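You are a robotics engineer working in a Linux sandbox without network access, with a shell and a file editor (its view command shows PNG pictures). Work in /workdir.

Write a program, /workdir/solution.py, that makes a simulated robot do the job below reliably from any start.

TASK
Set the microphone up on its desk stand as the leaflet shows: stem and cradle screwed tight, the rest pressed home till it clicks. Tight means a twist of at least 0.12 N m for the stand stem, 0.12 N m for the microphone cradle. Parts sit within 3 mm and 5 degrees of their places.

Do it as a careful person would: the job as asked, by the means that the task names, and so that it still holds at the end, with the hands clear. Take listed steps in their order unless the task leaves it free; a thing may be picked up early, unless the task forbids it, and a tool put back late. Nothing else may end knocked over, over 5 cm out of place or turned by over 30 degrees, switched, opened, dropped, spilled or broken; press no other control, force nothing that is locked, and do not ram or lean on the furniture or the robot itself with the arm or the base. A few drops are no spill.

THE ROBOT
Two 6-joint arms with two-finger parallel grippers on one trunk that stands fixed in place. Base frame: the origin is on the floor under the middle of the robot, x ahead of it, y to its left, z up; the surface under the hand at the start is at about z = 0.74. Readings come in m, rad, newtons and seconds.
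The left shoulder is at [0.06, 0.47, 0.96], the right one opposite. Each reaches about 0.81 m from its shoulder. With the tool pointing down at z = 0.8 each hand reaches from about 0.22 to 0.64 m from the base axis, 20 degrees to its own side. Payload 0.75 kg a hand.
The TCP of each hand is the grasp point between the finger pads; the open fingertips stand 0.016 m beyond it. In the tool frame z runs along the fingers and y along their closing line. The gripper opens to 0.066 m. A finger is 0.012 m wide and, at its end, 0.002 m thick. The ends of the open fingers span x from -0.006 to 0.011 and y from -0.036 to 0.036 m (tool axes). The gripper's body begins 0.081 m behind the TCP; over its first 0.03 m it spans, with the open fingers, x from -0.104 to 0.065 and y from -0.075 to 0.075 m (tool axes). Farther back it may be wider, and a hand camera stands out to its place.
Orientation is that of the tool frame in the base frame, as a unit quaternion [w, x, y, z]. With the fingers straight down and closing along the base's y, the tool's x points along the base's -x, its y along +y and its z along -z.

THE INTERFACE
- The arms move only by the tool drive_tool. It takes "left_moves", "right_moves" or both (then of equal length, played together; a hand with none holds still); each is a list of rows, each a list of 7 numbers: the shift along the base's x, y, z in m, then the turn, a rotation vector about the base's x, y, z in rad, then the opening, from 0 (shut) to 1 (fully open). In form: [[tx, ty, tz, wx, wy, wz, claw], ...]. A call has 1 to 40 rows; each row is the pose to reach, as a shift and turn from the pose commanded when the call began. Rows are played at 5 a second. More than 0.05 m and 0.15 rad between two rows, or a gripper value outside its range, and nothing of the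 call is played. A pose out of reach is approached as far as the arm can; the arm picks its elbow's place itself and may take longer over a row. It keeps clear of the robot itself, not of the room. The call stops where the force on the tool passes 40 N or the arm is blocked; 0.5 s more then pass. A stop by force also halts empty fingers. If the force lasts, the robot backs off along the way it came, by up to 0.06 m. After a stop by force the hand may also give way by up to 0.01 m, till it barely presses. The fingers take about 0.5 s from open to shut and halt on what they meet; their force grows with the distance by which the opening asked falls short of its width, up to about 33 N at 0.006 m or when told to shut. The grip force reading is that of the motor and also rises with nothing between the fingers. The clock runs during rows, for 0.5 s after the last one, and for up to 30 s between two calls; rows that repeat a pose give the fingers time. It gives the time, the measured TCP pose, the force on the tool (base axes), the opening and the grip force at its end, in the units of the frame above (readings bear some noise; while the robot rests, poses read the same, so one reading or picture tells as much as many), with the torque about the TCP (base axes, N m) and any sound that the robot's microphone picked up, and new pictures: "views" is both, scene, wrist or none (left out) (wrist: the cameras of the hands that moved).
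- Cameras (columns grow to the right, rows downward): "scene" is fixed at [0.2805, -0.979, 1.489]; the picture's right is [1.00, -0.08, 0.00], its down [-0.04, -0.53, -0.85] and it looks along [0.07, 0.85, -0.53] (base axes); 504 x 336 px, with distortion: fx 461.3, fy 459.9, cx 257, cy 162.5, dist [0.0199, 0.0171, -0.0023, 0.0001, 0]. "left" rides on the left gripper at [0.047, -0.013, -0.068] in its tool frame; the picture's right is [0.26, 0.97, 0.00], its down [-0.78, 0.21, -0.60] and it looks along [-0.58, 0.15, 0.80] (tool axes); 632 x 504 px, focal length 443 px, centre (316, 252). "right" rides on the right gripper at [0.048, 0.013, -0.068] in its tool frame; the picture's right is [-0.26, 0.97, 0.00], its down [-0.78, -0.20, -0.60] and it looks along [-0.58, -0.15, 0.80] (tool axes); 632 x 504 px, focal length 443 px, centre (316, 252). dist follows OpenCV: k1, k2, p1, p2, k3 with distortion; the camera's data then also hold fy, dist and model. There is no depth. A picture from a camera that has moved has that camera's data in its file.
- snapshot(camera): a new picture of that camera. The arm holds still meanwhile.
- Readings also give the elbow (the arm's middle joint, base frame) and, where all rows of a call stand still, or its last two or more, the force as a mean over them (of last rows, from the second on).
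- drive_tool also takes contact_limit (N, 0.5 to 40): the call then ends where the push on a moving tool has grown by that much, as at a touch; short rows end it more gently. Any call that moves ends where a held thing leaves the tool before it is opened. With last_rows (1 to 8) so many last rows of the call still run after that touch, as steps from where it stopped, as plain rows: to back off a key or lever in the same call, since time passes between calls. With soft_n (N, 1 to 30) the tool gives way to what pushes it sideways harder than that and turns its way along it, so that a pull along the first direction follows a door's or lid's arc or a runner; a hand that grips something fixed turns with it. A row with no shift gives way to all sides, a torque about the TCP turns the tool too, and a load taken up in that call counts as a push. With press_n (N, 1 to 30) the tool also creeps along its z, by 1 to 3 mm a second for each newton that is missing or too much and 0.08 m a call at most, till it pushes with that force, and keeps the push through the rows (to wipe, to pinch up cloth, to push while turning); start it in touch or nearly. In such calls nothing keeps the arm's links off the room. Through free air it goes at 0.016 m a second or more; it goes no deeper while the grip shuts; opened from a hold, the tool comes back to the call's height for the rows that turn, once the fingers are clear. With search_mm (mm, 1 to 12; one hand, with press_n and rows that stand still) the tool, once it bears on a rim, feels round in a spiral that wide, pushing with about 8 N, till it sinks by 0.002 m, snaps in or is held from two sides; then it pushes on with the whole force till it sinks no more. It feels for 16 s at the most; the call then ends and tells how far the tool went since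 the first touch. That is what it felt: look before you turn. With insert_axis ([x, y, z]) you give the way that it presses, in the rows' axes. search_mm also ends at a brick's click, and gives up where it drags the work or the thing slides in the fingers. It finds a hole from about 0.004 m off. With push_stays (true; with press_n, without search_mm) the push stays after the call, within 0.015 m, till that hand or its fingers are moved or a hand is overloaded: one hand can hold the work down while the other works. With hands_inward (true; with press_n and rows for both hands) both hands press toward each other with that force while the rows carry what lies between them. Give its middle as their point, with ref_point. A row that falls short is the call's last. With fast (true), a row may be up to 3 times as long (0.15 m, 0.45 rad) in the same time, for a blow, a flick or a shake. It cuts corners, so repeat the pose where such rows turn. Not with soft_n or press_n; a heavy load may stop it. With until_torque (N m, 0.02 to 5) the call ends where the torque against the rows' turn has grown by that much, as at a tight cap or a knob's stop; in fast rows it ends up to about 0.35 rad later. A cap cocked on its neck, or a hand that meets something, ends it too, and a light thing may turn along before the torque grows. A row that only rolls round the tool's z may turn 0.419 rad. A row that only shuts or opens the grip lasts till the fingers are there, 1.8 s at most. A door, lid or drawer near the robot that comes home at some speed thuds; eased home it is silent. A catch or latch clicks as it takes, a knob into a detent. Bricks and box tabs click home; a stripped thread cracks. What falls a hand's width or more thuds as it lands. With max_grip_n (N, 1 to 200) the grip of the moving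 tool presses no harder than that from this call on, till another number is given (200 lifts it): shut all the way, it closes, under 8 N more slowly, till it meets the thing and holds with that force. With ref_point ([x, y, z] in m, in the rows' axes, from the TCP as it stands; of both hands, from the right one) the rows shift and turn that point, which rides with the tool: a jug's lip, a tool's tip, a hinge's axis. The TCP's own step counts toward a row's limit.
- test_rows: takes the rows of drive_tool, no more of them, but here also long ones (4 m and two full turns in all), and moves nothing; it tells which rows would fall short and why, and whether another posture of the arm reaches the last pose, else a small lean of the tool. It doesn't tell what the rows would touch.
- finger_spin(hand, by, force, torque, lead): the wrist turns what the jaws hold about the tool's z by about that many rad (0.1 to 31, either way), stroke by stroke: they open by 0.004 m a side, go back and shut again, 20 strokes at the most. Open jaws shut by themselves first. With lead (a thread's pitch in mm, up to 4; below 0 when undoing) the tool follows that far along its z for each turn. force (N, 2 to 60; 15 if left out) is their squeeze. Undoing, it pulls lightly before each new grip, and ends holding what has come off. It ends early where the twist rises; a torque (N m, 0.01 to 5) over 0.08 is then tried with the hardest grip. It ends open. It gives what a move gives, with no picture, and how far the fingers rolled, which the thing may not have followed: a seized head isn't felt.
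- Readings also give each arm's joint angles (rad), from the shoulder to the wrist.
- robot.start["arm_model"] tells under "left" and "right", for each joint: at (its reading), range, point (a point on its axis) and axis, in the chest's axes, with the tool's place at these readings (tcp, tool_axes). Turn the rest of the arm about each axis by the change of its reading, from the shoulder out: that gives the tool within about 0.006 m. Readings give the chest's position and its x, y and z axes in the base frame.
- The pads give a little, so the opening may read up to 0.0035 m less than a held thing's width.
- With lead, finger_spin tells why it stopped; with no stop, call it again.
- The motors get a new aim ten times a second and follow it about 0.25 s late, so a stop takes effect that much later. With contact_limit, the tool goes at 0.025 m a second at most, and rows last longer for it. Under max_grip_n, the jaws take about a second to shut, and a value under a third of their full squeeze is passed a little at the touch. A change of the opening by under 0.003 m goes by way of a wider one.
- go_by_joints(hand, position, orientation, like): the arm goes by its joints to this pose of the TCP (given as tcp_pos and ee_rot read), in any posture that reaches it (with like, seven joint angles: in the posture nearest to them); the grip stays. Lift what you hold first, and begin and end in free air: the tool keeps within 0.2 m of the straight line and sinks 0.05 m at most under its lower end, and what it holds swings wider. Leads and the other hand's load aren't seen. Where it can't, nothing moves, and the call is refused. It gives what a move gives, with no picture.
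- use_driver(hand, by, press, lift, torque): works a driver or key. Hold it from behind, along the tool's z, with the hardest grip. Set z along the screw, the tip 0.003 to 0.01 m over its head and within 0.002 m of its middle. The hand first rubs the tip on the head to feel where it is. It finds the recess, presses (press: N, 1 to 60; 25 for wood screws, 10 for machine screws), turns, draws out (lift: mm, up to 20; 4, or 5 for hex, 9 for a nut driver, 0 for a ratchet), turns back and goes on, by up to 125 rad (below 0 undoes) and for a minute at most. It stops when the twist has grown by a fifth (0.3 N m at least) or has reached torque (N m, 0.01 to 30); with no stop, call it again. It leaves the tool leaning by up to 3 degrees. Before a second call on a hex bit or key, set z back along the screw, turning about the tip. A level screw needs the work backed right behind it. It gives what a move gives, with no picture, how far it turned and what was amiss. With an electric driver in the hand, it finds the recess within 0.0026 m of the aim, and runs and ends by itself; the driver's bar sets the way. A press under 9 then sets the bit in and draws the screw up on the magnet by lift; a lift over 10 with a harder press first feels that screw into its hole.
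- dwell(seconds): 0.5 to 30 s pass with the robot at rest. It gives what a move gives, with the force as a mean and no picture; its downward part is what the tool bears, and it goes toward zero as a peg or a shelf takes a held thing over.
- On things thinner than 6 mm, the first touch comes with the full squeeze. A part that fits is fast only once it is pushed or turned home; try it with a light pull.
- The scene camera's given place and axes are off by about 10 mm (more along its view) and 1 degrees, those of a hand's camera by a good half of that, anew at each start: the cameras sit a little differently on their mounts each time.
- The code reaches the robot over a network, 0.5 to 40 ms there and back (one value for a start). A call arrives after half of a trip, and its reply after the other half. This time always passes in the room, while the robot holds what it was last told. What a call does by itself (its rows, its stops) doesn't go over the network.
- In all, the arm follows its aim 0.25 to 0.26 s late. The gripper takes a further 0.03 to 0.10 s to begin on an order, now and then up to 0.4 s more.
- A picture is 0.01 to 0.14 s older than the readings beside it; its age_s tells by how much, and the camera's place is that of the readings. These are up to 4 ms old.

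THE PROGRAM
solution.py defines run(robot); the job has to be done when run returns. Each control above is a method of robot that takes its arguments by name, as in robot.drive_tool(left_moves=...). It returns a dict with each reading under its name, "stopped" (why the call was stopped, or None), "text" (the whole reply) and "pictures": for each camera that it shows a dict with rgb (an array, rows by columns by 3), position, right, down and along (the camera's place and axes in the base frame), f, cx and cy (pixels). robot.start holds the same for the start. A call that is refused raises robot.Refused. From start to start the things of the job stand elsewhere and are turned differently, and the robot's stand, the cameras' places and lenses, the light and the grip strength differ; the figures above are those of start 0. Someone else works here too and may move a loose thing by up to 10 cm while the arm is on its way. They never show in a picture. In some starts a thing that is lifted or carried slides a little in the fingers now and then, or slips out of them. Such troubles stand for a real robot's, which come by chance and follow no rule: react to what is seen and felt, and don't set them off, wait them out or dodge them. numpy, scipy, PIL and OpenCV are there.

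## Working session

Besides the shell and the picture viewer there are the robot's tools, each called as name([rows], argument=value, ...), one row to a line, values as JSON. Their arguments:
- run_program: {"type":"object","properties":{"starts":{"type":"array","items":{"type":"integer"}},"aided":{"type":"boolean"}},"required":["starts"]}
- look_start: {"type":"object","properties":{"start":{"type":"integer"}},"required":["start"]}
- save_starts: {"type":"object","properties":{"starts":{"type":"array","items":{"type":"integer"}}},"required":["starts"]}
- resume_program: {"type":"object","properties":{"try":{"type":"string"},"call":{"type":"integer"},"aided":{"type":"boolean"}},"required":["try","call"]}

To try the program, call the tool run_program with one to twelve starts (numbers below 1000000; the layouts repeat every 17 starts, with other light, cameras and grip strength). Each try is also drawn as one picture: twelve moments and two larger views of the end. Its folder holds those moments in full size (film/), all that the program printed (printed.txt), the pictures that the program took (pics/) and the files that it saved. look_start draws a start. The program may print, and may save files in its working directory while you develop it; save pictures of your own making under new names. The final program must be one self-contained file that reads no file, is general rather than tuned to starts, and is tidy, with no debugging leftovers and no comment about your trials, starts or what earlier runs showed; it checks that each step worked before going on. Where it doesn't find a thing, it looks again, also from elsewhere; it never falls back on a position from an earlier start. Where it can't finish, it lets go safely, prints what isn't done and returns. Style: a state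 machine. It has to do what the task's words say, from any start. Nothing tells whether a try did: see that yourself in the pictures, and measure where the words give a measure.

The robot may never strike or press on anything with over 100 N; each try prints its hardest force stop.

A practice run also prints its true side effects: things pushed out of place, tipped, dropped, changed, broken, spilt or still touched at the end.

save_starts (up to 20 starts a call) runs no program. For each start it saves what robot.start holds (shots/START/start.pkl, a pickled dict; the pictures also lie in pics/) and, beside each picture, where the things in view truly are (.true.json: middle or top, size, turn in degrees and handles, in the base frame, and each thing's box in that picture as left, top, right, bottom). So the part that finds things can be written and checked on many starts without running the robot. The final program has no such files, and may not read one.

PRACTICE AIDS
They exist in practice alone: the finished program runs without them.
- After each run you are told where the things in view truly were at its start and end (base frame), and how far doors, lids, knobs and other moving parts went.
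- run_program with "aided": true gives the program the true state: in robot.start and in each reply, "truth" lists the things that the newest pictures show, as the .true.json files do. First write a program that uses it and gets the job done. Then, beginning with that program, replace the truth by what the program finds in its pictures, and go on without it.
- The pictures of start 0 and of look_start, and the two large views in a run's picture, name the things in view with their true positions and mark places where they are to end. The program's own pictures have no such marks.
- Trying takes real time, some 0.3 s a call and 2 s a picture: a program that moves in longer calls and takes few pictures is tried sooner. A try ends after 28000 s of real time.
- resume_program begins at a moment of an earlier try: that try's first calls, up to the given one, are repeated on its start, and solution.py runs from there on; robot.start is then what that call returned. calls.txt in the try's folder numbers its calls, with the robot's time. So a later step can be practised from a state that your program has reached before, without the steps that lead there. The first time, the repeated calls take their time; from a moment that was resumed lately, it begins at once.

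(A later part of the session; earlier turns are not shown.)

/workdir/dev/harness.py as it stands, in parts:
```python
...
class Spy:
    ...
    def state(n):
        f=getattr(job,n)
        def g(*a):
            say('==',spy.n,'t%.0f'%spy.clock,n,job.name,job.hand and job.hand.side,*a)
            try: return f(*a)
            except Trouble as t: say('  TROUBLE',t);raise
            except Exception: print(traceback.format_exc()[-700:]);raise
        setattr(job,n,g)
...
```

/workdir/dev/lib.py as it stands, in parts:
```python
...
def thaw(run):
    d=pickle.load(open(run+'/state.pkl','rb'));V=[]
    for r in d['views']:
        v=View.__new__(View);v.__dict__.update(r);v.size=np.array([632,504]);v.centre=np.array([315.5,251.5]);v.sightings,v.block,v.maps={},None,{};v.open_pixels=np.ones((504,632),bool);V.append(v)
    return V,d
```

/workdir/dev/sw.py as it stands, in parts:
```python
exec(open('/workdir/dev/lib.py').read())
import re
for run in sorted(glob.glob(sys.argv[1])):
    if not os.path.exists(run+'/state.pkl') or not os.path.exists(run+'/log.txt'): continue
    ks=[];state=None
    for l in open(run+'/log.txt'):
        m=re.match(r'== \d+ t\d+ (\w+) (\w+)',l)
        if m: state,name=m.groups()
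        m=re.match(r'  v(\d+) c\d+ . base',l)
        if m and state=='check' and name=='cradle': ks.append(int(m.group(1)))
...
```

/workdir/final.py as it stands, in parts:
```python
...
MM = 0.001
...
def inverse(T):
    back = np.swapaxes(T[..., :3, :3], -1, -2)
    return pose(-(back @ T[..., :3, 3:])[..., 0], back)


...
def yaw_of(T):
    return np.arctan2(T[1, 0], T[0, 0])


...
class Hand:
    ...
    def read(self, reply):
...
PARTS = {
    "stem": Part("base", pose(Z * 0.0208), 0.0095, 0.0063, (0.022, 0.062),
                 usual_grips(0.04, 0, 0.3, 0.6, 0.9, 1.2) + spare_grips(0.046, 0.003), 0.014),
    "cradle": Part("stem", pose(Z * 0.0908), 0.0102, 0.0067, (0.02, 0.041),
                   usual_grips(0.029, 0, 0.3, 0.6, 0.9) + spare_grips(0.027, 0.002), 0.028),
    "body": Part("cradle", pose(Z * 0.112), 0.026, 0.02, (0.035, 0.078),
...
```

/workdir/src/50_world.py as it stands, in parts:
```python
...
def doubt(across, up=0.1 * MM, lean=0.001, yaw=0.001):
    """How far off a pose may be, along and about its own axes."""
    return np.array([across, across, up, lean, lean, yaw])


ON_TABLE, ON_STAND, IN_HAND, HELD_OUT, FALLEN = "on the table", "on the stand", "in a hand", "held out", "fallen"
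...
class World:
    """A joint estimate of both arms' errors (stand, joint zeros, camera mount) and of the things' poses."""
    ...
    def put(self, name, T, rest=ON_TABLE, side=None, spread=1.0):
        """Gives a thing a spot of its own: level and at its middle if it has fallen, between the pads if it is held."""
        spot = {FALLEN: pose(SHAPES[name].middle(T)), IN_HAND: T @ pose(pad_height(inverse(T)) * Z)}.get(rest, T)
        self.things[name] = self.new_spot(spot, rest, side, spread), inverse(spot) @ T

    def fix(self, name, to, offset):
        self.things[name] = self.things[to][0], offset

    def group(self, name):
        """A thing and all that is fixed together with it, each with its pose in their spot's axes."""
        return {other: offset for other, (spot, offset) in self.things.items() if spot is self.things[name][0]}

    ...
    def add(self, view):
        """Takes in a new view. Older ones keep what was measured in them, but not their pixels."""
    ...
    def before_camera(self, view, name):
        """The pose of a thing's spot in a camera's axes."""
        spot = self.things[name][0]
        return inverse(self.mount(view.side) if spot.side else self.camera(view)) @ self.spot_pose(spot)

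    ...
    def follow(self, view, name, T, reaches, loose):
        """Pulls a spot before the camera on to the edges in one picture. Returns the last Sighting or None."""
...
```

View /workdir/m1.png

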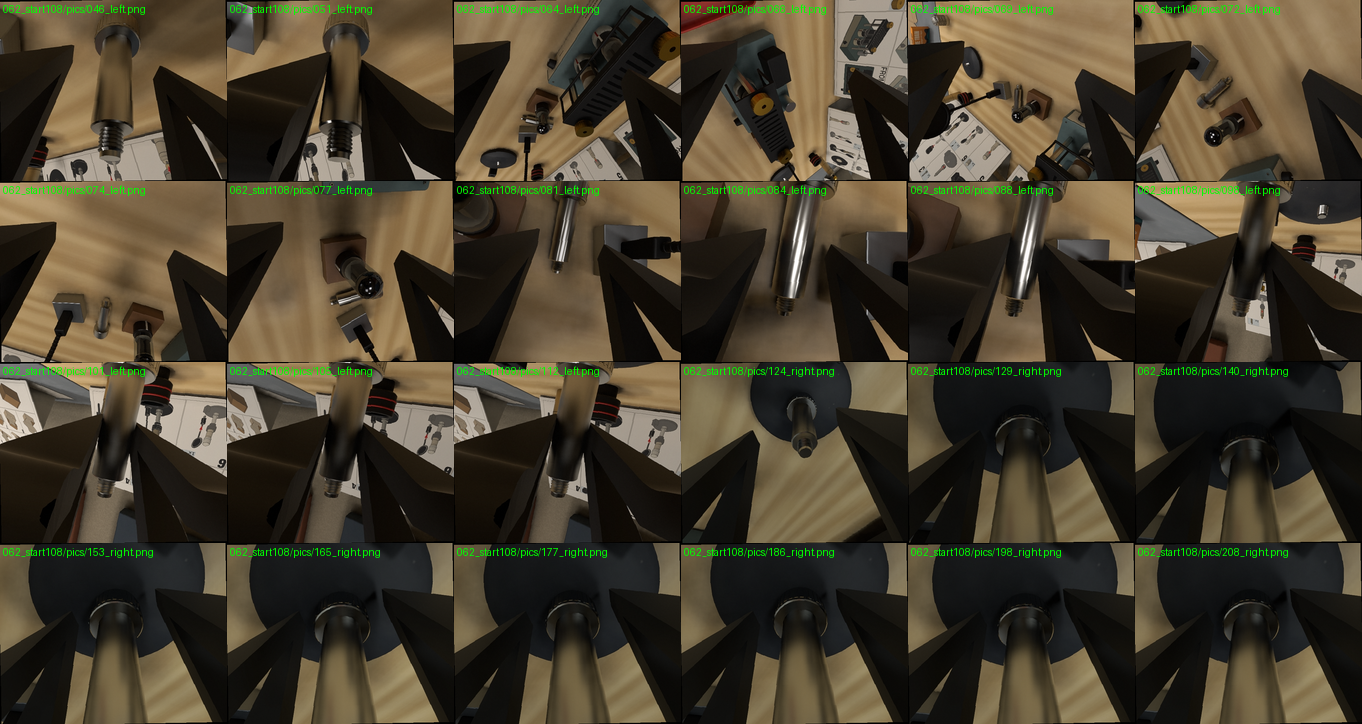

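View /workdir/m2.png

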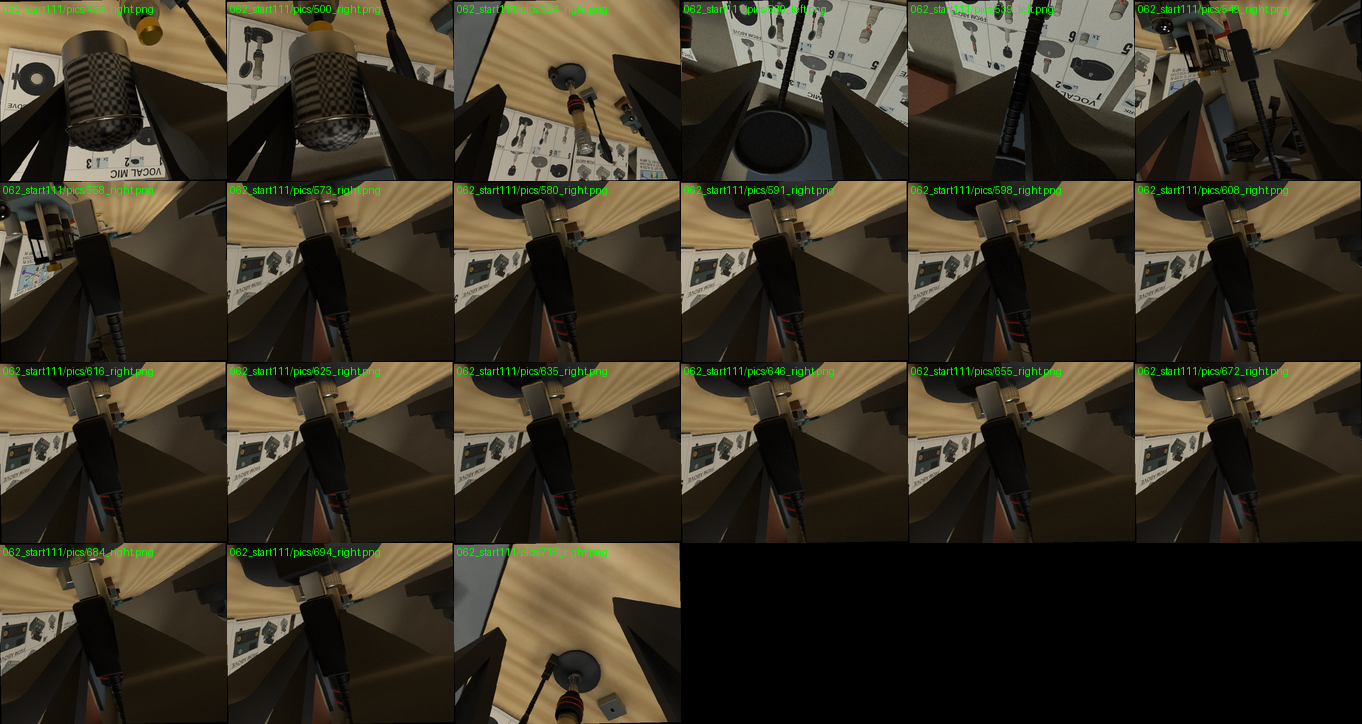

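```bash
cd /workdir; export OMP_NUM_THREADS=1 OPENBLAS_NUM_THREADS=1; cat > dev/sy.py <<'E'
exec(open('/workdir/dev/lib.py').read())
import re
for run in sorted(glob.glob(sys.argv[1])):
    if not os.path.exists(run+'/state.pkl') or not os.path.exists(run+'/log.txt'): continue
    ks=[];state=None;probes=0
    for l in open(run+'/log.txt'):
        m=re.match(r'== \d+ t\d+ (\w+) (\w+)',l)
        if m: state,name=m.groups()
        m=re.match(r'  v(\d+) c\d+ . base',l)
        if m and state=='check' and name=='shield': ks.append(int(m.group(1)))
        if state=='enter' and name=='shield' and l.startswith('  v'): probes+=1
    if not ks: continue
    V,D=thaw(run);k=ks[-1];out=[]
    w=World();w.mounts=D['mounts'];w.x[:36]=D['x'];w.spread[:36]*=.1;w.solve=lambda *a:None
    B=D['things']['base']
    for v in V[k:k+2]:
        v.sightings,v.maps={}, {};w.add(v)
        w.put('base',B)
        for n in('stem','cradle','body','grille'): w.fix(n,'base',PARTS[n].seat)
        w.put('shield',B@PARTS['shield'].seat,ON_STAND)
        sb=w.follow(v,'base',w.before_camera(v,'base'),(7,5,3,3),doubt(1.5*MM,1*MM,.004,.05))
        ss=w.follow(v,'shield',w.before_camera(v,'shield'),(7,5,3,3),doubt(1.5*MM,1*MM,.01,.1))
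        out.append('%5.1f (q%.2f/%d)'%(np.degrees(yaw_of(inverse(sb.pose)@ss.pose)),ss.quality,ss.count) if sb and ss else '-')
    print(run[-12:],*out,'views in enter',probes,flush=True)
E
python dev/sy.py '/workdir/runs/05[2-5]_*' > o1.txt 2>&1 & python dev/sy.py '/workdir/runs/05[6-9]_*' > o2.txt 2>&1; wait; cat o1.txt o2.txt
```

```text
/052_start73  -0.5 (q0.79/129)   0.1 (q0.74/94) views in enter 3
/052_start74   0.6 (q0.73/128)  -0.2 (q0.73/144) views in enter 2
/052_start75   2.3 (q0.70/112)  -1.1 (q0.57/96) views in enter 2
/052_start76  -0.8 (q0.67/75)   0.5 (q0.46/116) views in enter 2
/052_start78  -0.7 (q0.56/87)  -2.2 (q0.52/136) views in enter 2
/052_start79  -1.7 (q0.58/135)   0.3 (q0.66/139) views in enter 2
/052_start81  -1.0 (q0.77/97)   0.8 (q0.76/105) views in enter 2
/055_start19   0.3 (q0.77/130)   1.1 (q0.77/69) views in enter 2
/055_start23  -0.7 (q0.72/136)  -0.3 (q0.79/73) views in enter 2
/055_start28   1.0 (q0.64/141)   3.1 (q0.71/132) views in enter 2
/055_start50  -0.3 (q0.60/99)  -0.0 (q0.66/137) views in enter 2
/055_start80  -0.7 (q0.72/129)  -0.1 (q0.64/115) views in enter 3
/055_start81  -1.9 (q0.64/104)  -0.5 (q0.59/152) views in enter 2
s/056_start1   3.2 (q0.75/113)   3.1 (q0.79/128) views in enter 3
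s/056_start5  -0.7 (q0.77/111)  -0.5 (q0.36/157) views in enter 2
/057_start82   2.1 (q0.79/137)   1.2 (q0.77/80) views in enter 3
/057_start83  -0.8 (q0.68/117)  -0.1 (q0.80/131) views in enter 2
/057_start84   0.3 (q0.74/93)   0.8 (q0.70/125) views in enter 3
/057_start85  -0.6 (q0.77/123)   0.5 (q0.80/139) views in enter 2
/057_start86   0.2 (q0.77/131)   0.7 (q0.69/119) views in enter 4
/057_start87  -0.1 (q0.78/136)   0.5 (q0.79/138) views in enter 2
/057_start88   2.2 (q0.52/138)   0.1 (q0.56/149) views in enter 2
/057_start89  -0.3 (q0.59/129)  -0.8 (q0.58/134) views in enter 2
/057_start90   0.8 (q0.42/139)   1.0 (q0.59/133) views in enter 2
/059_start91  -0.7 (q0.62/139)  -1.4 (q0.53/101) views in enter 2
/059_start93  -0.8 (q0.53/61)   0.2 (q0.47/120) views in enter 2
/059_start95  -0.8 (q0.55/139)   0.3 (q0.64/122) views in enter 3
/059_start98  -0.4 (q0.82/96)   1.2 (q0.76/144) views in enter 3
```

run_program(starts=[112,113,114,115,116,117,118,119])

```text
start 112: the program ran to its end; ended at 852 s after 463 calls; force stops 0; side effects: none; picture: runs/063_start112/film.png
truly, at the start (base frame, m): stand stem middle [0.576, 0.062, 0.78], turned -5.0 degrees; microphone cradle middle [0.562, -0.182, 0.763], turned -75.0 degrees; microphone body middle [0.379, -0.181, 0.799], turned 117.0 degrees; mesh grille middle [0.305, -0.075, 0.766], turned -112.0 degrees; pop shield middle [0.425, 0.097, 0.869], turned -60.0 degrees; shield holder middle [0.425, 0.097, 0.752], turned -60.0 degrees; new valve middle [0.45, 0.22, 0.791], turned -90.0 degrees; stand base middle [0.44, -0.078, 0.758], turned -90.0 degrees; valve holder middle [0.45, 0.22, 0.751], turned -90.0 degrees; milky valve middle [0.456, 0.369, 0.828], turned -90.0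 degrees; valve guard middle [0.456, 0.395, 0.859], turned -90.0 degrees; preamp gain knob middle [0.413, 0.331, 0.764], turned to -140.0 degrees (shut -140.0, open 140.0); cassette album middle [0.435, -0.435, 0.774], turned -22.0 degrees; brown mailer left inner wall middle [0.265, -0.473, 0.741], turned to 0.0 degrees (shut 90.0, open 0.0); valve preamp middle [0.48, 0.395, 0.817], turned -90.0 degrees
truly, at the end (base frame, m): stand stem middle [0.439, -0.072, 0.801], turned 29.0 degrees; microphone cradle middle [0.439, -0.072, 0.854], turned -42.0 degrees; microphone body middle [0.439, -0.072, 0.91], turned 164.0 degrees; mesh grille middle [0.439, -0.072, 0.962], turned -174.0 degrees; pop shield middle [0.437, -0.132, 0.882], turned -93.0 degrees; thumb nut middle [0.456, 0.463, 0.892], turned -90.0 degrees; valve guard middle [0.456, 0.395, 0.859], turned -90.0 degrees; thumb nut middle [0.456, 0.327, 0.892], turned -90.0 degrees; milky valve middle [0.456, 0.369, 0.828], turned -90.0 degrees; cassette album middle [0.435, -0.435, 0.774], turned -22.0 degrees; preamp gain knob middle [0.413, 0.331, 0.764], turned to -140.0 degrees (shut -140.0, open 140.0); valve preamp middle [0.48, 0.395, 0.817], turned -90.0 degrees; brown mailer left lid wing middle [0.451, -0.575, 0.741], turned to 0.0 degrees (shut 90.0, open 0.0); scrap tray middle [0.47, 0.575, 0.754], turned -88.0 degrees
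truly, parts that move: preamp gain knob turns from -140 (shut) to 140 (open) degrees: -140 at the start, -140 to -140 on the way, -140 at the end; brown mailer left inner wall turns from 90 (shut) to 0 (open) degrees: 0 at the start, 0 to 0 on the way, 0 at the end; brown mailer left lid wing turns from 90 (shut) to 0 (open) degrees: 0 at the start, 0 to 0 on the way, 0 at the end; brown mailer tuck flap turns from 90 (shut) to 0 (open) degrees: -0 at the start, -0 to -0 on the way, -0 at the end; brown mailer left wall top turns from 90 (shut) to 0 (open) degrees: 0 at the start, 0 to 0 on the way, 0 at the end; brown mailer left outer wall turns from 90 (shut) to 0 (open) degrees: -0 at the start, -0 to -0 on the way, -0 at the end; brown mailer left front ear turns from 90 (shut) to 0 (open) degrees: -0 at the start, -0 to -0 on the way, -0 at the end; brown mailer left back ear turns from 90 (shut) to 0 (open) degrees: 0 at the start, 0 to 0 on the way, 0 at the end
The microphone is set up.

start 113: the program ran to its end; ended at 805 s after 430 calls; force stops 0; side effects: none; picture: runs/063_start113/film.png
truly, at the start (base frame, m): stand stem middle [0.336, -0.196, 0.78], turned 71.0 degrees; microphone cradle middle [0.588, -0.213, 0.763], turned -63.0 degrees; microphone body middle [0.444, -0.204, 0.799], turned -64.0 degrees; mesh grille middle [0.575, 0.025, 0.766], turned -119.0 degrees; pop shield middle [0.447, 0.076, 0.869], turned -7.0 degrees; thumb nut middle [0.456, 0.327, 0.892], turned -90.0 degrees; new valve middle [0.45, 0.22, 0.791], turned -90.0 degrees; shield holder middle [0.447, 0.076, 0.752], turned -7.0 degrees; valve holder middle [0.45, 0.22, 0.751], turned -90.0 degrees; stand base middle [0.44, -0.078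, 0.758], turned -90.0 degrees; valve guard middle [0.456, 0.395, 0.859], turned -90.0 degrees; milky valve middle [0.456, 0.369, 0.828], turned -90.0 degrees; cassette album middle [0.435, -0.435, 0.774], turned -22.0 degrees
truly, at the end (base frame, m): stand stem middle [0.44, -0.071, 0.801], turned 72.0 degrees; microphone cradle middle [0.44, -0.071, 0.854], turned -57.0 degrees; microphone body middle [0.44, -0.071, 0.91], turned -14.0 degrees; mesh grille middle [0.44, -0.071, 0.962], turned -89.0 degrees; pop shield middle [0.44, -0.131, 0.882], turned -90.0 degrees; thumb nut middle [0.456, 0.463, 0.892], turned -90.0 degrees; valve guard middle [0.456, 0.395, 0.859], turned -90.0 degrees; thumb nut middle [0.456, 0.327, 0.892], turned -90.0 degrees; valve middle [0.456, 0.421, 0.828], turned -90.0 degrees; milky valve middle [0.456, 0.369, 0.828], turned -90.0 degrees; cassette album middle [0.435, -0.435, 0.774], turned -22.0 degrees; valve preamp middle [0.48, 0.395, 0.817], turned -90.0 degrees; brown mailer left lid wing middle [0.451, -0.575, 0.741], turned to 0.0 degrees (shut 90.0, open 0.0); scrap tray middle [0.47, 0.575, 0.754], turned -88.0 degrees
truly, parts that move: brown mailer left inner wall turns from 90 (shut) to 0 (open) degrees: 0 at the start, 0 to 0 on the way, 0 at the end; brown mailer left back ear turns from 90 (shut) to 0 (open) degrees: 0 at the start, 0 to 0 on the way, 0 at the end; brown mailer left wall top turns from 90 (shut) to 0 (open) degrees: 0 at the start, 0 to 0 on the way, 0 at the end; brown mailer left lid wing turns from 90 (shut) to 0 (open) degrees: 0 at the start, 0 to 0 on the way, 0 at the end; brown mailer left outer wall turns from 90 (shut) to 0 (open) degrees: -0 at the start, -0 to -0 on the way,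 -0 at the end; brown mailer back wall turns from 90 (shut) to 0 (open) degrees: -0 at the start, -0 to -0 on the way, -0 at the end; brown mailer lid turns from 90 (shut) to 0 (open) degrees: -0 at the start, -0 to -0 on the way, -0 at the end; preamp gain knob turns from -140 (shut) to 140 (open) degrees: -140 at the start, -140 to -140 on the way, -140 at the end
The microphone is set up.

start 114: the program ran to its end; ended at 877 s after 520 calls; force stops 0; side effects: none; picture: runs/063_start114/film.png
truly, at the start (base frame, m): stand stem middle [0.315, 0.055, 0.78], turned -27.0 degrees; microphone cradle middle [0.561, -0.055, 0.763], turned -27.0 degrees; microphone body middle [0.483, 0.14, 0.799], turned 121.0 degrees; mesh grille middle [0.292, 0.14, 0.766], turned 41.0 degrees; pop shield middle [0.451, 0.211, 0.869], turned -67.0 degrees; thumb nut middle [0.456, 0.427, 0.892], turned -90.0 degrees; stand base middle [0.44, 0.022, 0.758], turned -90.0 degrees; new valve middle [0.45, 0.32, 0.791], turned -90.0 degrees; valve guard middle [0.456, 0.495, 0.859], turned -90.0 degrees; milky valve middle [0.456, 0.469, 0.828], turned -90.0 degrees; valve holder middle [0.45, 0.32, 0.751], turned -90.0 degrees; shield holder middle [0.451, 0.211, 0.752], turned -67.0 degrees; preamp gain knob middle [0.413, 0.431, 0.764], turned to -140.0 degrees (shut -140.0, open 140.0); thumb nut middle [0.456, 0.563, 0.892], turned -90.0 degrees; cassette album middle [0.435, -0.335, 0.774], turned -22.0 degrees; valve middle [0.456, 0.521, 0.828], turned -90.0 degrees
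truly, at the end (base frame, m): mesh grille middle [0.435, 0.037, 0.962], turned 117.0 degrees; pop shield middle [0.435, -0.023, 0.882], turned -91.0 degrees; thumb nut middle [0.456, 0.427, 0.892], turned -90.0 degrees; thumb nut middle [0.456, 0.563, 0.892], turned -90.0 degrees; valve guard middle [0.456, 0.495, 0.859], turned -90.0 degrees; milky valve middle [0.456, 0.469, 0.828], turned -90.0 degrees; valve middle [0.456, 0.521, 0.828], turned -90.0 degrees; brown mailer left outer wall middle [0.265, -0.454, 0.741], turned to -0.0 degrees (shut 90.0, open 0.0); brown mailer left wall top middle [0.265, -0.413, 0.741], turned to 0.0 degrees (shut 90.0, open 0.0); brown mailer left back ear middle [0.358, -0.47, 0.741], turned to 0.0 degrees (shut 90.0, open 0.0); preamp gain knob middle [0.413, 0.431, 0.764], turned to -140.0 degrees (shut -140.0, open 140.0); brown mailer left front ear middle [0.173, -0.47, 0.741], turned to -0.0 degrees (shut 90.0, open 0.0); brown mailer middle [0.265, -0.58, 0.741], turned -90.0 degrees; brown mailer left inner wall middle [0.265, -0.373, 0.741], turned to 0.0 degrees (shut 90.0, open 0.0); brown mailer back wall middle [0.359, -0.58, 0.741], turned to -0.0 degrees (shut 90.0, open 0.0); brown mailer front wall middle [0.172, -0.58, 0.741], turned to -0.0 degrees (shut 90.0, open 0.0)
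truly, parts that move: preamp gain knob turns from -140 (shut) to 140 (open) degrees: -140 at the start, -140 to -140 on the way, -140 at the end; brown mailer left inner wall turns from 90 (shut) to 0 (open) degrees: 0 at the start, 0 to 0 on the way, 0 at the end; brown mailer left back ear turns from 90 (shut) to 0 (open) degrees: 0 at the start, 0 to 0 on the way, 0 at the end; brown mailer left lid wing turns from 90 (shut) to 0 (open) degrees: 0 at the start, 0 to 0 on the way, 0 at the end; brown mailer left wall top turns from 90 (shut) to 0 (open) degrees: 0 at the start, 0 to 0 on the way, 0 at the end; brown mailer left outer wall turns from 90 (shut) to 0 (open) degrees: -0 at the start, -0 to -0 on the way, -0 at the end; brown mailer lid turns from 90 (shut) to 0 (open) degrees: -0 at the start, -0 to -0 on the way, -0 at the end; brown mailer left front ear turns from 90 (shut) to 0 (open) degrees: -0 at the start, -0 to -0 on the way, -0 at the end
The microphone is set up.

start 115: the program ran to its end; ended at 837 s after 472 calls; force stops 0; side effects: none; picture: runs/063_start115/film.png
truly, at the start (base frame, m): stand stem middle [0.441, -0.124, 0.78], turned -164.0 degrees; microphone cradle middle [0.367, -0.112, 0.763], turned 107.0 degrees; microphone body middle [0.596, -0.134, 0.799], turned -121.0 degrees; mesh grille middle [0.341, 0.177, 0.766], turned 114.0 degrees; pop shield middle [0.501, 0.163, 0.869], turned -22.0 degrees; new valve middle [0.45, 0.32, 0.791], turned -90.0 degrees; stand base middle [0.44, 0.022, 0.758], turned -90.0 degrees; shield holder middle [0.501, 0.163, 0.752], turned -22.0 degrees; valve holder middle [0.45, 0.32, 0.751], turned -90.0 degrees; cassette album middle [0.435, -0.335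, 0.774], turned -22.0 degrees; preamp gain knob middle [0.413, 0.431, 0.764], turned to -140.0 degrees (shut -140.0, open 140.0); milky valve middle [0.456, 0.469, 0.828], turned -90.0 degrees; brown mailer left inner wall middle [0.265, -0.373, 0.741], turned to 0.0 degrees (shut 90.0, open 0.0); brown mailer left wall top middle [0.265, -0.413, 0.741], turned to 0.0 degrees (shut 90.0, open 0.0)
truly, at the end (base frame, m): stand stem middle [0.435, 0.036, 0.801], turned -150.0 degrees; microphone cradle middle [0.435, 0.036, 0.854], turned 137.0 degrees; microphone body middle [0.435, 0.036, 0.91], turned -75.0 degrees; mesh grille middle [0.435, 0.036, 0.962], turned 39.0 degrees; pop shield middle [0.435, -0.024, 0.882], turned -90.0 degrees; thumb nut middle [0.456, 0.427, 0.892], turned -90.0 degrees; thumb nut middle [0.456, 0.563, 0.892], turned -90.0 degrees; valve guard middle [0.456, 0.495, 0.859], turned -90.0 degrees; milky valve middle [0.456, 0.469, 0.828], turned -90.0 degrees; valve middle [0.456, 0.521, 0.828], turned -90.0 degrees; brown mailer left back ear middle [0.358, -0.47, 0.741], turned to 0.0 degrees (shut 90.0, open 0.0); preamp gain knob middle [0.413, 0.431, 0.764], turned to -140.0 degrees (shut -140.0, open 140.0); brown mailer left inner wall middle [0.265, -0.373, 0.741], turned to 0.0 degrees (shut 90.0, open 0.0); brown mailer back wall middle [0.359, -0.58, 0.741], turned to -0.0 degrees (shut 90.0, open 0.0); cassette album middle [0.435, -0.335, 0.774], turned -22.0 degrees; new valve middle [0.45, 0.32, 0.791], turned -90.0 degrees
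truly, parts that move: preamp gain knob turns from -140 (shut) to 140 (open) degrees: -140 at the start, -140 to -140 on the way, -140 at the end; brown mailer left inner wall turns from 90 (shut) to 0 (open) degrees: 0 at the start, 0 to 0 on the way, 0 at the end; brown mailer left wall top turns from 90 (shut) to 0 (open) degrees: 0 at the start, 0 to 0 on the way, 0 at the end; brown mailer left back ear turns from 90 (shut) to 0 (open) degrees: 0 at the start, 0 to 0 on the way, 0 at the end; brown mailer left lid wing turns from 90 (shut) to 0 (open) degrees: 0 at the start, 0 to 0 on the way, 0 at the end; brown mailer left outer wall turns from 90 (shut) to 0 (open) degrees: -0 at the start, -0 to -0 on the way, -0 at the end; brown mailer back wall turns from 90 (shut) to 0 (open) degrees: -0 at the start, -0 to -0 on the way, -0 at the end; brown mailer lid turns from 90 (shut) to 0 (open) degrees: -0 at the start, -0 to -0 on the way, -0 at the end
The microphone is set up.

start 116: the program ran to its end; ended at 792 s after 447 calls; force stops 0; side effects: none; picture: runs/063_start116/film.png
truly, at the start (base frame, m): stand stem middle [0.571, 0.233, 0.78], turned -68.0 degrees; microphone cradle middle [0.364, -0.009, 0.763], turned -68.0 degrees; microphone body middle [0.558, -0.108, 0.799], turned 34.0 degrees; mesh grille middle [0.59, 0.077, 0.766], turned -131.0 degrees; pop shield middle [0.426, 0.204, 0.869], turned -43.0 degrees; stand base middle [0.49, 0.072, 0.758], turned -90.0 degrees; cassette album middle [0.485, -0.285, 0.774], turned -22.0 degrees; shield holder middle [0.426, 0.204, 0.752], turned -43.0 degrees; brown mailer left inner wall middle [0.315, -0.323, 0.741], turned to 0.0 degrees (shut 90.0, open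 0.0); new valve middle [0.5, 0.37, 0.791], turned -90.0 degrees; thumb nut middle [0.506, 0.477, 0.892], turned -90.0 degrees; brown mailer left outer wall middle [0.315, -0.404, 0.741], turned to -0.0 degrees (shut 90.0, open 0.0); valve holder middle [0.5, 0.37, 0.751], turned -90.0 degrees
truly, at the end (base frame, m): stand stem middle [0.489, 0.082, 0.801], turned -84.0 degrees; microphone cradle middle [0.489, 0.082, 0.854], turned -53.0 degrees; microphone body middle [0.489, 0.082, 0.91], turned 119.0 degrees; mesh grille middle [0.489, 0.082, 0.962], turned -77.0 degrees; pop shield middle [0.488, 0.022, 0.882], turned -91.0 degrees; thumb nut middle [0.506, 0.477, 0.892], turned -90.0 degrees; valve guard middle [0.506, 0.545, 0.859], turned -90.0 degrees; brown mailer front wall middle [0.221, -0.53, 0.741], turned to -0.0 degrees (shut 90.0, open 0.0); brown mailer left front ear middle [0.222, -0.42, 0.741], turned to -0.0 degrees (shut 90.0, open 0.0); brown mailer middle [0.315, -0.53, 0.741], turned -90.0 degrees; brown mailer left outer wall middle [0.315, -0.404, 0.741], turned to -0.0 degrees (shut 90.0, open 0.0); brown mailer left wall top middle [0.315, -0.363, 0.741], turned to 0.0 degrees (shut 90.0, open 0.0); brown mailer right front ear middle [0.222, -0.64, 0.741], turned to -0.0 degrees (shut 90.0, open 0.0); brown mailer back wall middle [0.409, -0.53, 0.741], turned to -0.0 degrees (shut 90.0, open 0.0); brown mailer left back ear middle [0.408, -0.42, 0.741], turned to 0.0 degrees (shut 90.0, open 0.0); brown mailer left inner wall middle [0.315, -0.323, 0.741], turned to 0.0 degrees (shut 90.0, open 0.0)
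truly, parts that move: brown mailer left inner wall turns from 90 (shut) to 0 (open) degrees: 0 at the start, 0 to 0 on the way, 0 at the end; brown mailer left outer wall turns from 90 (shut) to 0 (open) degrees: -0 at the start, -0 to -0 on the way, -0 at the end; preamp gain knob turns from -140 (shut) to 140 (open) degrees: -140 at the start, -140 to -140 on the way, -140 at the end; brown mailer left back ear turns from 90 (shut) to 0 (open) degrees: 0 at the start, 0 to 0 on the way, 0 at the end; brown mailer left lid wing turns from 90 (shut) to 0 (open) degrees: 0 at the start, 0 to 0 on the way, 0 at the end; brown mailer left front ear turns from 90 (shut) to 0 (open) degrees: -0 at the start, -0 to -0 on the way, -0 at the end; brown mailer front wall turns from 90 (shut) to 0 (open) degrees: -0 at the start, -0 to -0 on the way, -0 at the end; brown mailer tuck flap turns from 90 (shut) to 0 (open) degrees: -0 at the start, -0 to -0 on the way, -0 at the end
The microphone is set up.

start 117: the program ran to its end; ended at 941 s after 520 calls; force stops 0; side effects: none; picture: runs/063_start117/film.png
truly, at the start (base frame, m): stand stem middle [0.411, 0.193, 0.78], turned -175.0 degrees; microphone cradle middle [0.62, -0.135, 0.763], turned 4.0 degrees; microphone body middle [0.353, -0.167, 0.799], turned 84.0 degrees; mesh grille middle [0.351, 0.084, 0.766], turned 113.0 degrees; pop shield middle [0.51, 0.17, 0.869], turned -35.0 degrees; thumb nut middle [0.506, 0.377, 0.892], turned -90.0 degrees; new valve middle [0.5, 0.27, 0.791], turned -90.0 degrees; shield holder middle [0.51, 0.17, 0.752], turned -35.0 degrees; valve holder middle [0.5, 0.27, 0.751], turned -90.0 degrees; valve guard middle [0.506, 0.445, 0.859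], turned -90.0 degrees; stand base middle [0.49, -0.028, 0.758], turned -90.0 degrees; milky valve middle [0.506, 0.419, 0.828], turned -90.0 degrees; preamp gain knob middle [0.463, 0.381, 0.764], turned to -140.0 degrees (shut -140.0, open 140.0); thumb nut middle [0.506, 0.513, 0.892], turned -90.0 degrees
truly, at the end (base frame, m): stand stem middle [0.454, -0.055, 0.801], turned 131.0 degrees; microphone cradle middle [0.454, -0.055, 0.854], turned -4.0 degrees; microphone body middle [0.454, -0.055, 0.91], turned 35.0 degrees; mesh grille middle [0.454, -0.055, 0.962], turned 53.0 degrees; pop shield middle [0.455, -0.115, 0.882], turned -88.0 degrees; thumb nut middle [0.506, 0.513, 0.892], turned -90.0 degrees; valve guard middle [0.506, 0.445, 0.859], turned -90.0 degrees; thumb nut middle [0.506, 0.377, 0.892], turned -90.0 degrees; brown mailer left wall top middle [0.315, -0.463, 0.741], turned to 0.0 degrees (shut 90.0, open 0.0); brown mailer left outer wall middle [0.315, -0.504, 0.741], turned to -0.0 degrees (shut 90.0, open 0.0); brown mailer left inner wall middle [0.315, -0.423, 0.741], turned to 0.0 degrees (shut 90.0, open 0.0); milky valve middle [0.506, 0.419, 0.828], turned -90.0 degrees; brown mailer left back ear middle [0.408, -0.52, 0.741], turned to 0.0 degrees (shut 90.0, open 0.0); cassette album middle [0.485, -0.385, 0.774], turned -22.0 degrees; preamp gain knob middle [0.463, 0.381, 0.764], turned to -140.0 degrees (shut -140.0, open 140.0); brown mailer back wall middle [0.409, -0.63, 0.741], turned to -0.0 degrees (shut 90.0, open 0.0)
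truly, parts that move: preamp gain knob turns from -140 (shut) to 140 (open) degrees: -140 at the start, -140 to -140 on the way, -140 at the end; brown mailer left lid wing turns from 90 (shut) to 0 (open) degrees: 0 at the start, 0 to 0 on the way, 0 at the end; brown mailer left back ear turns from 90 (shut) to 0 (open) degrees: 0 at the start, 0 to 0 on the way, 0 at the end; brown mailer left wall top turns from 90 (shut) to 0 (open) degrees: 0 at the start, 0 to 0 on the way, 0 at the end; brown mailer left inner wall turns from 90 (shut) to 0 (open) degrees: 0 at the start, 0 to 0 on the way, 0 at the end; brown mailer left outer wall turns from 90 (shut) to 0 (open) degrees: -0 at the start, -0 to -0 on the way, -0 at the end; brown mailer lid turns from 90 (shut) to 0 (open) degrees: -0 at the start, -0 to -0 on the way, -0 at the end; brown mailer tuck flap turns from 90 (shut) to 0 (open) degrees: -0 at the start, -0 to -0 on the way, -0 at the end
Trouble: the grille is not where it was
The microphone is set up.

start 118: the program ran to its end; ended at 853 s after 471 calls; force stops 0; side effects: none; picture: runs/063_start118/film.png
truly, at the start (base frame, m): stand stem middle [0.376, 0.161, 0.78], turned -131.0 degrees; microphone cradle middle [0.429, -0.163, 0.763], turned -44.0 degrees; microphone body middle [0.593, -0.066, 0.799], turned -178.0 degrees; mesh grille middle [0.501, 0.185, 0.766], turned 65.0 degrees; pop shield middle [0.484, 0.084, 0.869], turned -76.0 degrees; thumb nut middle [0.456, 0.377, 0.892], turned -90.0 degrees; new valve middle [0.45, 0.27, 0.791], turned -90.0 degrees; stand base middle [0.44, -0.028, 0.758], turned -90.0 degrees; valve holder middle [0.45, 0.27, 0.751], turned -90.0 degrees; shield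 holder middle [0.484, 0.084, 0.752], turned -76.0 degrees; valve guard middle [0.456, 0.445, 0.859], turned -90.0 degrees; milky valve middle [0.456, 0.419, 0.828], turned -90.0 degrees; preamp gain knob middle [0.413, 0.381, 0.764], turned to -140.0 degrees (shut -140.0, open 140.0); cassette album middle [0.435, -0.385, 0.774], turned -22.0 degrees; thumb nut middle [0.456, 0.513, 0.892], turned -90.0 degrees; valve preamp middle [0.48, 0.445, 0.817], turned -90.0 degrees
truly, at the end (base frame, m): stand stem middle [0.43, -0.031, 0.801], turned 167.0 degrees; microphone cradle middle [0.43, -0.031, 0.854], turned -20.0 degrees; microphone body middle [0.43, -0.031, 0.91], turned -163.0 degrees; mesh grille middle [0.43, -0.031, 0.962], turned 0.0 degrees; pop shield middle [0.429, -0.091, 0.882], turned -91.0 degrees; thumb nut middle [0.456, 0.513, 0.892], turned -90.0 degrees; valve guard middle [0.456, 0.445, 0.859], turned -90.0 degrees; thumb nut middle [0.456, 0.377, 0.892], turned -90.0 degrees; milky valve middle [0.456, 0.419, 0.828], turned -90.0 degrees; brown mailer left inner wall middle [0.265, -0.423, 0.741], turned to 0.0 degrees (shut 90.0, open 0.0); brown mailer left front ear middle [0.172, -0.52, 0.741], turned to -0.0 degrees (shut 90.0, open 0.0); brown mailer left back ear middle [0.358, -0.52, 0.741], turned to 0.0 degrees (shut 90.0, open 0.0); cassette album middle [0.435, -0.385, 0.774], turned -22.0 degrees; preamp gain knob middle [0.413, 0.381, 0.764], turned to -140.0 degrees (shut -140.0, open 140.0); valve preamp middle [0.48, 0.445, 0.817], turned -90.0 degrees; brown mailer front wall middle [0.171, -0.63, 0.741], turned to -0.0 degrees (shut 90.0, open 0.0)
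truly, parts that move: preamp gain knob turns from -140 (shut) to 140 (open) degrees: -140 at the start, -140 to -140 on the way, -140 at the end; brown mailer left lid wing turns from 90 (shut) to 0 (open) degrees: 0 at the start, 0 to 0 on the way, 0 at the end; brown mailer left inner wall turns from 90 (shut) to 0 (open) degrees: 0 at the start, 0 to 0 on the way, 0 at the end; brown mailer left wall top turns from 90 (shut) to 0 (open) degrees: 0 at the start, 0 to 0 on the way, 0 at the end; brown mailer left back ear turns from 90 (shut) to 0 (open) degrees: 0 at the start, 0 to 0 on the way, 0 at the end; brown mailer left outer wall turns from 90 (shut) to 0 (open) degrees: -0 at the start, -0 to -0 on the way, -0 at the end; brown mailer left front ear turns from 90 (shut) to 0 (open) degrees: -0 at the start, -0 to -0 on the way, -0 at the end; brown mailer tuck flap turns from 90 (shut) to 0 (open) degrees: -0 at the start, -0 to -0 on the way, -0 at the end
The microphone is set up.

start 119: the program ran to its end; ended at 811 s after 444 calls; force stops 0; side effects: none; picture: runs/063_start119/film.png
truly, at the start (base frame, m): stand stem middle [0.481, 0.239, 0.78], turned -10.0 degrees; microphone cradle middle [0.312, -0.148, 0.763], turned 145.0 degrees; microphone body middle [0.344, -0.064, 0.799], turned 163.0 degrees; mesh grille middle [0.54, 0.063, 0.766], turned -33.0 degrees; pop shield middle [0.413, 0.164, 0.869], turned -58.0 degrees; thumb nut middle [0.456, 0.427, 0.892], turned -90.0 degrees; stand base middle [0.44, 0.022, 0.758], turned -90.0 degrees; new valve middle [0.45, 0.32, 0.791], turned -90.0 degrees; shield holder middle [0.413, 0.164, 0.752], turned -58.0 degrees; valve holder middle [0.45, 0.32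, 0.751], turned -90.0 degrees; valve guard middle [0.456, 0.495, 0.859], turned -90.0 degrees; milky valve middle [0.456, 0.469, 0.828], turned -90.0 degrees; cassette album middle [0.435, -0.335, 0.774], turned -22.0 degrees; preamp gain knob middle [0.413, 0.431, 0.764], turned to -140.0 degrees (shut -140.0, open 140.0)
truly, at the end (base frame, m): stand stem middle [0.432, 0.041, 0.801], turned 120.0 degrees; microphone cradle middle [0.432, 0.041, 0.854], turned -170.0 degrees; microphone body middle [0.432, 0.041, 0.91], turned -165.0 degrees; mesh grille middle [0.432, 0.041, 0.962], turned 28.0 degrees; pop shield middle [0.432, -0.019, 0.882], turned -91.0 degrees; thumb nut middle [0.456, 0.427, 0.892], turned -90.0 degrees; thumb nut middle [0.456, 0.563, 0.892], turned -90.0 degrees; valve guard middle [0.456, 0.495, 0.859], turned -90.0 degrees; milky valve middle [0.456, 0.469, 0.828], turned -90.0 degrees; brown mailer left outer wall middle [0.265, -0.454, 0.741], turned to -0.0 degrees (shut 90.0, open 0.0); brown mailer left wall top middle [0.265, -0.413, 0.741], turned to 0.0 degrees (shut 90.0, open 0.0); brown mailer left back ear middle [0.358, -0.47, 0.741], turned to 0.0 degrees (shut 90.0, open 0.0); brown mailer left inner wall middle [0.265, -0.373, 0.741], turned to 0.0 degrees (shut 90.0, open 0.0); brown mailer back wall middle [0.359, -0.58, 0.741], turned to -0.0 degrees (shut 90.0, open 0.0); new valve middle [0.45, 0.32, 0.791], turned -90.0 degrees; cassette album middle [0.435, -0.335, 0.774], turned -22.0 degrees
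truly, parts that move: preamp gain knob turns from -140 (shut) to 140 (open) degrees: -140 at the start, -140 to -140 on the way, -140 at the end; brown mailer left lid wing turns from 90 (shut) to 0 (open) degrees: 0 at the start, 0 to 0 on the way, 0 at the end; brown mailer lid turns from 90 (shut) to 0 (open) degrees: -0 at the start, -0 to -0 on the way, -0 at the end; brown mailer left inner wall turns from 90 (shut) to 0 (open) degrees: 0 at the start, 0 to 0 on the way, 0 at the end; brown mailer left outer wall turns from 90 (shut) to 0 (open) degrees: -0 at the start, -0 to -0 on the way, -0 at the end; brown mailer left wall top turns from 90 (shut) to 0 (open) degrees: 0 at the start, 0 to 0 on the way, 0 at the end; brown mailer left back ear turns from 90 (shut) to 0 (open) degrees: 0 at the start, 0 to 0 on the way, 0 at the end; brown mailer back wall turns from 90 (shut) to 0 (open) degrees: -0 at the start, -0 to -0 on the way, -0 at the end
The microphone is set up.
```

View /workdir/runs/063_start114/film.png

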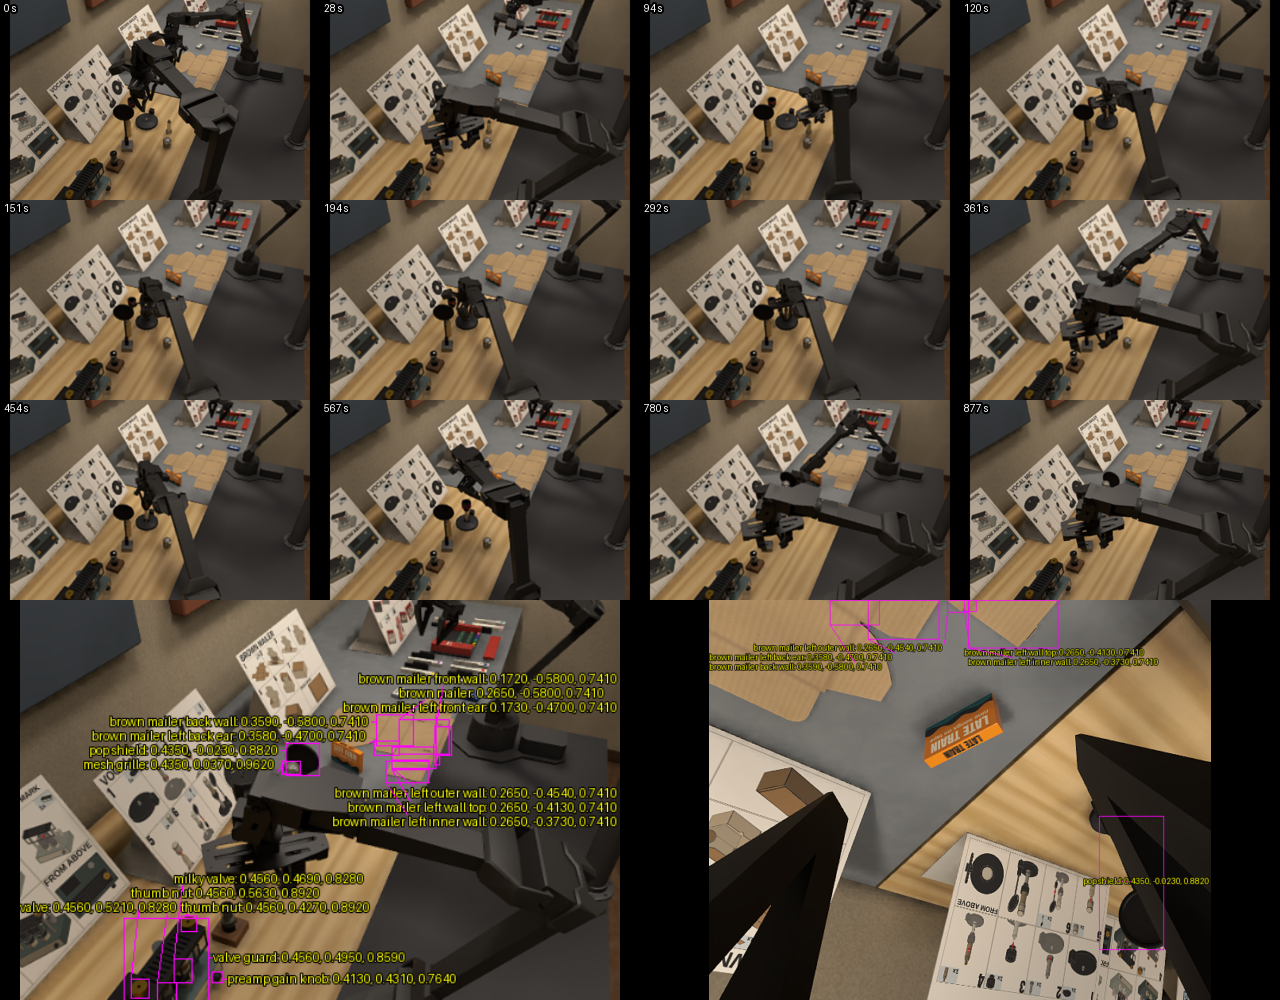

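```bash
cd /workdir; head -c 700 dev/tw.py; echo ----; grep -l -i "undo\|loosen" dev/*.py; python - <<'E'
import re,glob,numpy as np
for run in sorted(glob.glob('/workdir/runs/05[279]_*')):
    try: L=open(run+'/log.txt').read().split('\n')
    except: continue
    cur=None;D={}
    for l in L:
        m=re.match(r'== \d+ t\d+ (\w+) (\w+)',l)
        if m: cur=m.groups()
        m=re.match(r'\s+roll ([\d.]+) q6 (\S+) tw (\S+)',l)
        if m and cur[0]=='screw': D.setdefault(cur[1],[]).append((float(m.group(1)),float(m.group(3))))
    out=[]
    for n,a in D.items():
        a=np.array(a);free=a[a[:,0]>1,1];fine=a[a[:,0]<.06,1]
        out.append('%s free %.3f last4 %s n>.19 %2d'%(n,np.median(free),fine[-4:].round(2),(fine>.19).sum()))
    print(run[-7:],*out)
E
```

```text
import glob,re,sys
import numpy as np
for run in sorted(sum((glob.glob('/workdir/runs/'+p) for p in sys.argv[1:]),[])):
    try: L=open(run+'/log.txt').read().split('\n')
    except OSError: continue
    name=None;seq={}
    for l in L:
        m=re.match(r'== \d+ t\d+ (\w+) (\w+) (\w+)',l)
        if m: name=m.group(2) if m.group(1)=='screw' else None;side=m.group(3)
        m=re.match(r'\s+roll (0\.0\d) q6 (\S+) tw (\S+)',l)
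        if m and name: seq.setdefault(name,[]).append(float(m.group(3)))
    print(run[-11:],' | '.join('%s n%d max%.2f %s'%(n[0],len(s),max(s),''.join('%x'%min(15,max(0,int(t/.03))) for t in s[-26:])) for n,s in seq.items()))
----
start73 stem free 0.055 last4 [0.28 0.24 0.23 0.21] n>.19 14 cradle free 0.044 last4 [0.26 0.23 0.26 0.46] n>.19 11
start74 stem free 0.009 last4 [0.26 0.21 0.22 0.21] n>.19 14 cradle free 0.034 last4 [0.23 0.26 0.34 0.44] n>.19  7
start75 stem free 0.022 last4 [-0.04  0.24  0.35  0.48] n>.19 11 cradle free 0.028 last4 [0.27 0.22 0.25 0.4 ] n>.19  9
start76 stem free 0.042 last4 [0.23 0.23 0.24 0.37] n>.19  8 cradle free 0.041 last4 [0.25 0.29 0.34 0.5 ] n>.19  8
start78 stem free 0.042 last4 [0.25 0.3  0.32 0.42] n>.19 12 cradle free 0.039 last4 [0.18 0.25 0.25 0.39] n>.19  6
start79 stem free 0.049 last4 [0.35 0.23 0.24 0.24] n>.19 14 cradle free 0.065 last4 [0.26 0.26 0.24 0.36] n>.19  8
start80 stem free 0.050 last4 [0.21 0.22 0.24 0.37] n>.19  8 cradle free 0.028 last4 [0.24 0.23 0.24 0.4 ] n>.19  9
start81 stem free 0.029 last4 [0.25 0.23 0.32 0.41] n>.19 11 cradle free 0.021 last4 [0.25 0.25 0.27 0.37] n>.19  8
start82 stem free 0.019 last4 [0.23 0.24 0.32 0.4 ] n>.19  7 cradle free 0.017 last4 [0.23 0.2  0.32 0.55] n>.19 10
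start83 stem free 0.054 last4 [0.25 0.28 0.26 0.26] n>.19 14 cradle free 0.042 last4 [0.25 0.24 0.35 0.53] n>.19 10
start84 stem free 0.058 last4 [0.24 0.28 0.34 0.44] n>.19 13 cradle free 0.030 last4 [0.24 0.27 0.28 0.37] n>.19 10
start85 stem free 0.050 last4 [0.33 0.28 0.32 0.39] n>.19 14 cradle free 0.049 last4 [0.26 0.22 0.31 0.46] n>.19  9
start86 stem free 0.038 last4 [0.26 0.26 0.24 0.25] n>.19 14 cradle free 0.026 last4 [0.24 0.23 0.35 0.66] n>.19  9
start87 stem free 0.039 last4 [0.29 0.28 0.28 0.26] n>.19 14 cradle free 0.043 last4 [0.26 0.14 0.21 0.4 ] n>.19 10
start88 stem free 0.008 last4 [0.2  0.22 0.25 0.37] n>.19  6 cradle free 0.038 last4 [0.25 0.28 0.22 0.48] n>.19 11
start89 stem free 0.047 last4 [0.07 0.25 0.31 0.38] n>.19 24 cradle free 0.044 last4 [0.2  0.18 0.3  0.44] n>.19  7
start90 stem free 0.027 last4 [0.3  0.35 0.29 0.32] n>.19 14 cradle free 0.040 last4 [0.31 0.23 0.29 0.4 ] n>.19  9
start91 stem free 0.052 last4 [0.28 0.26 0.3  0.39] n>.19 10 cradle free 0.038 last4 [0.24 0.23 0.22 0.36] n>.19  8
start93 stem free 0.048 last4 [0.27 0.16 0.13 0.36] n>.19  8 cradle free 0.046 last4 [0.29 0.23 0.2  0.4 ] n>.19 10
start95 stem free 0.041 last4 [0.22 0.25 0.23 0.24] n>.19 14 cradle free 0.020 last4 [0.25 0.22 0.29 0.38] n>.19 11
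start98 stem free 0.022 last4 [0.23 0.25 0.32 0.43] n>.19 12 cradle free 0.025 last4 [0.26 0.25 0.26 0.5 ] n>.19  9
```

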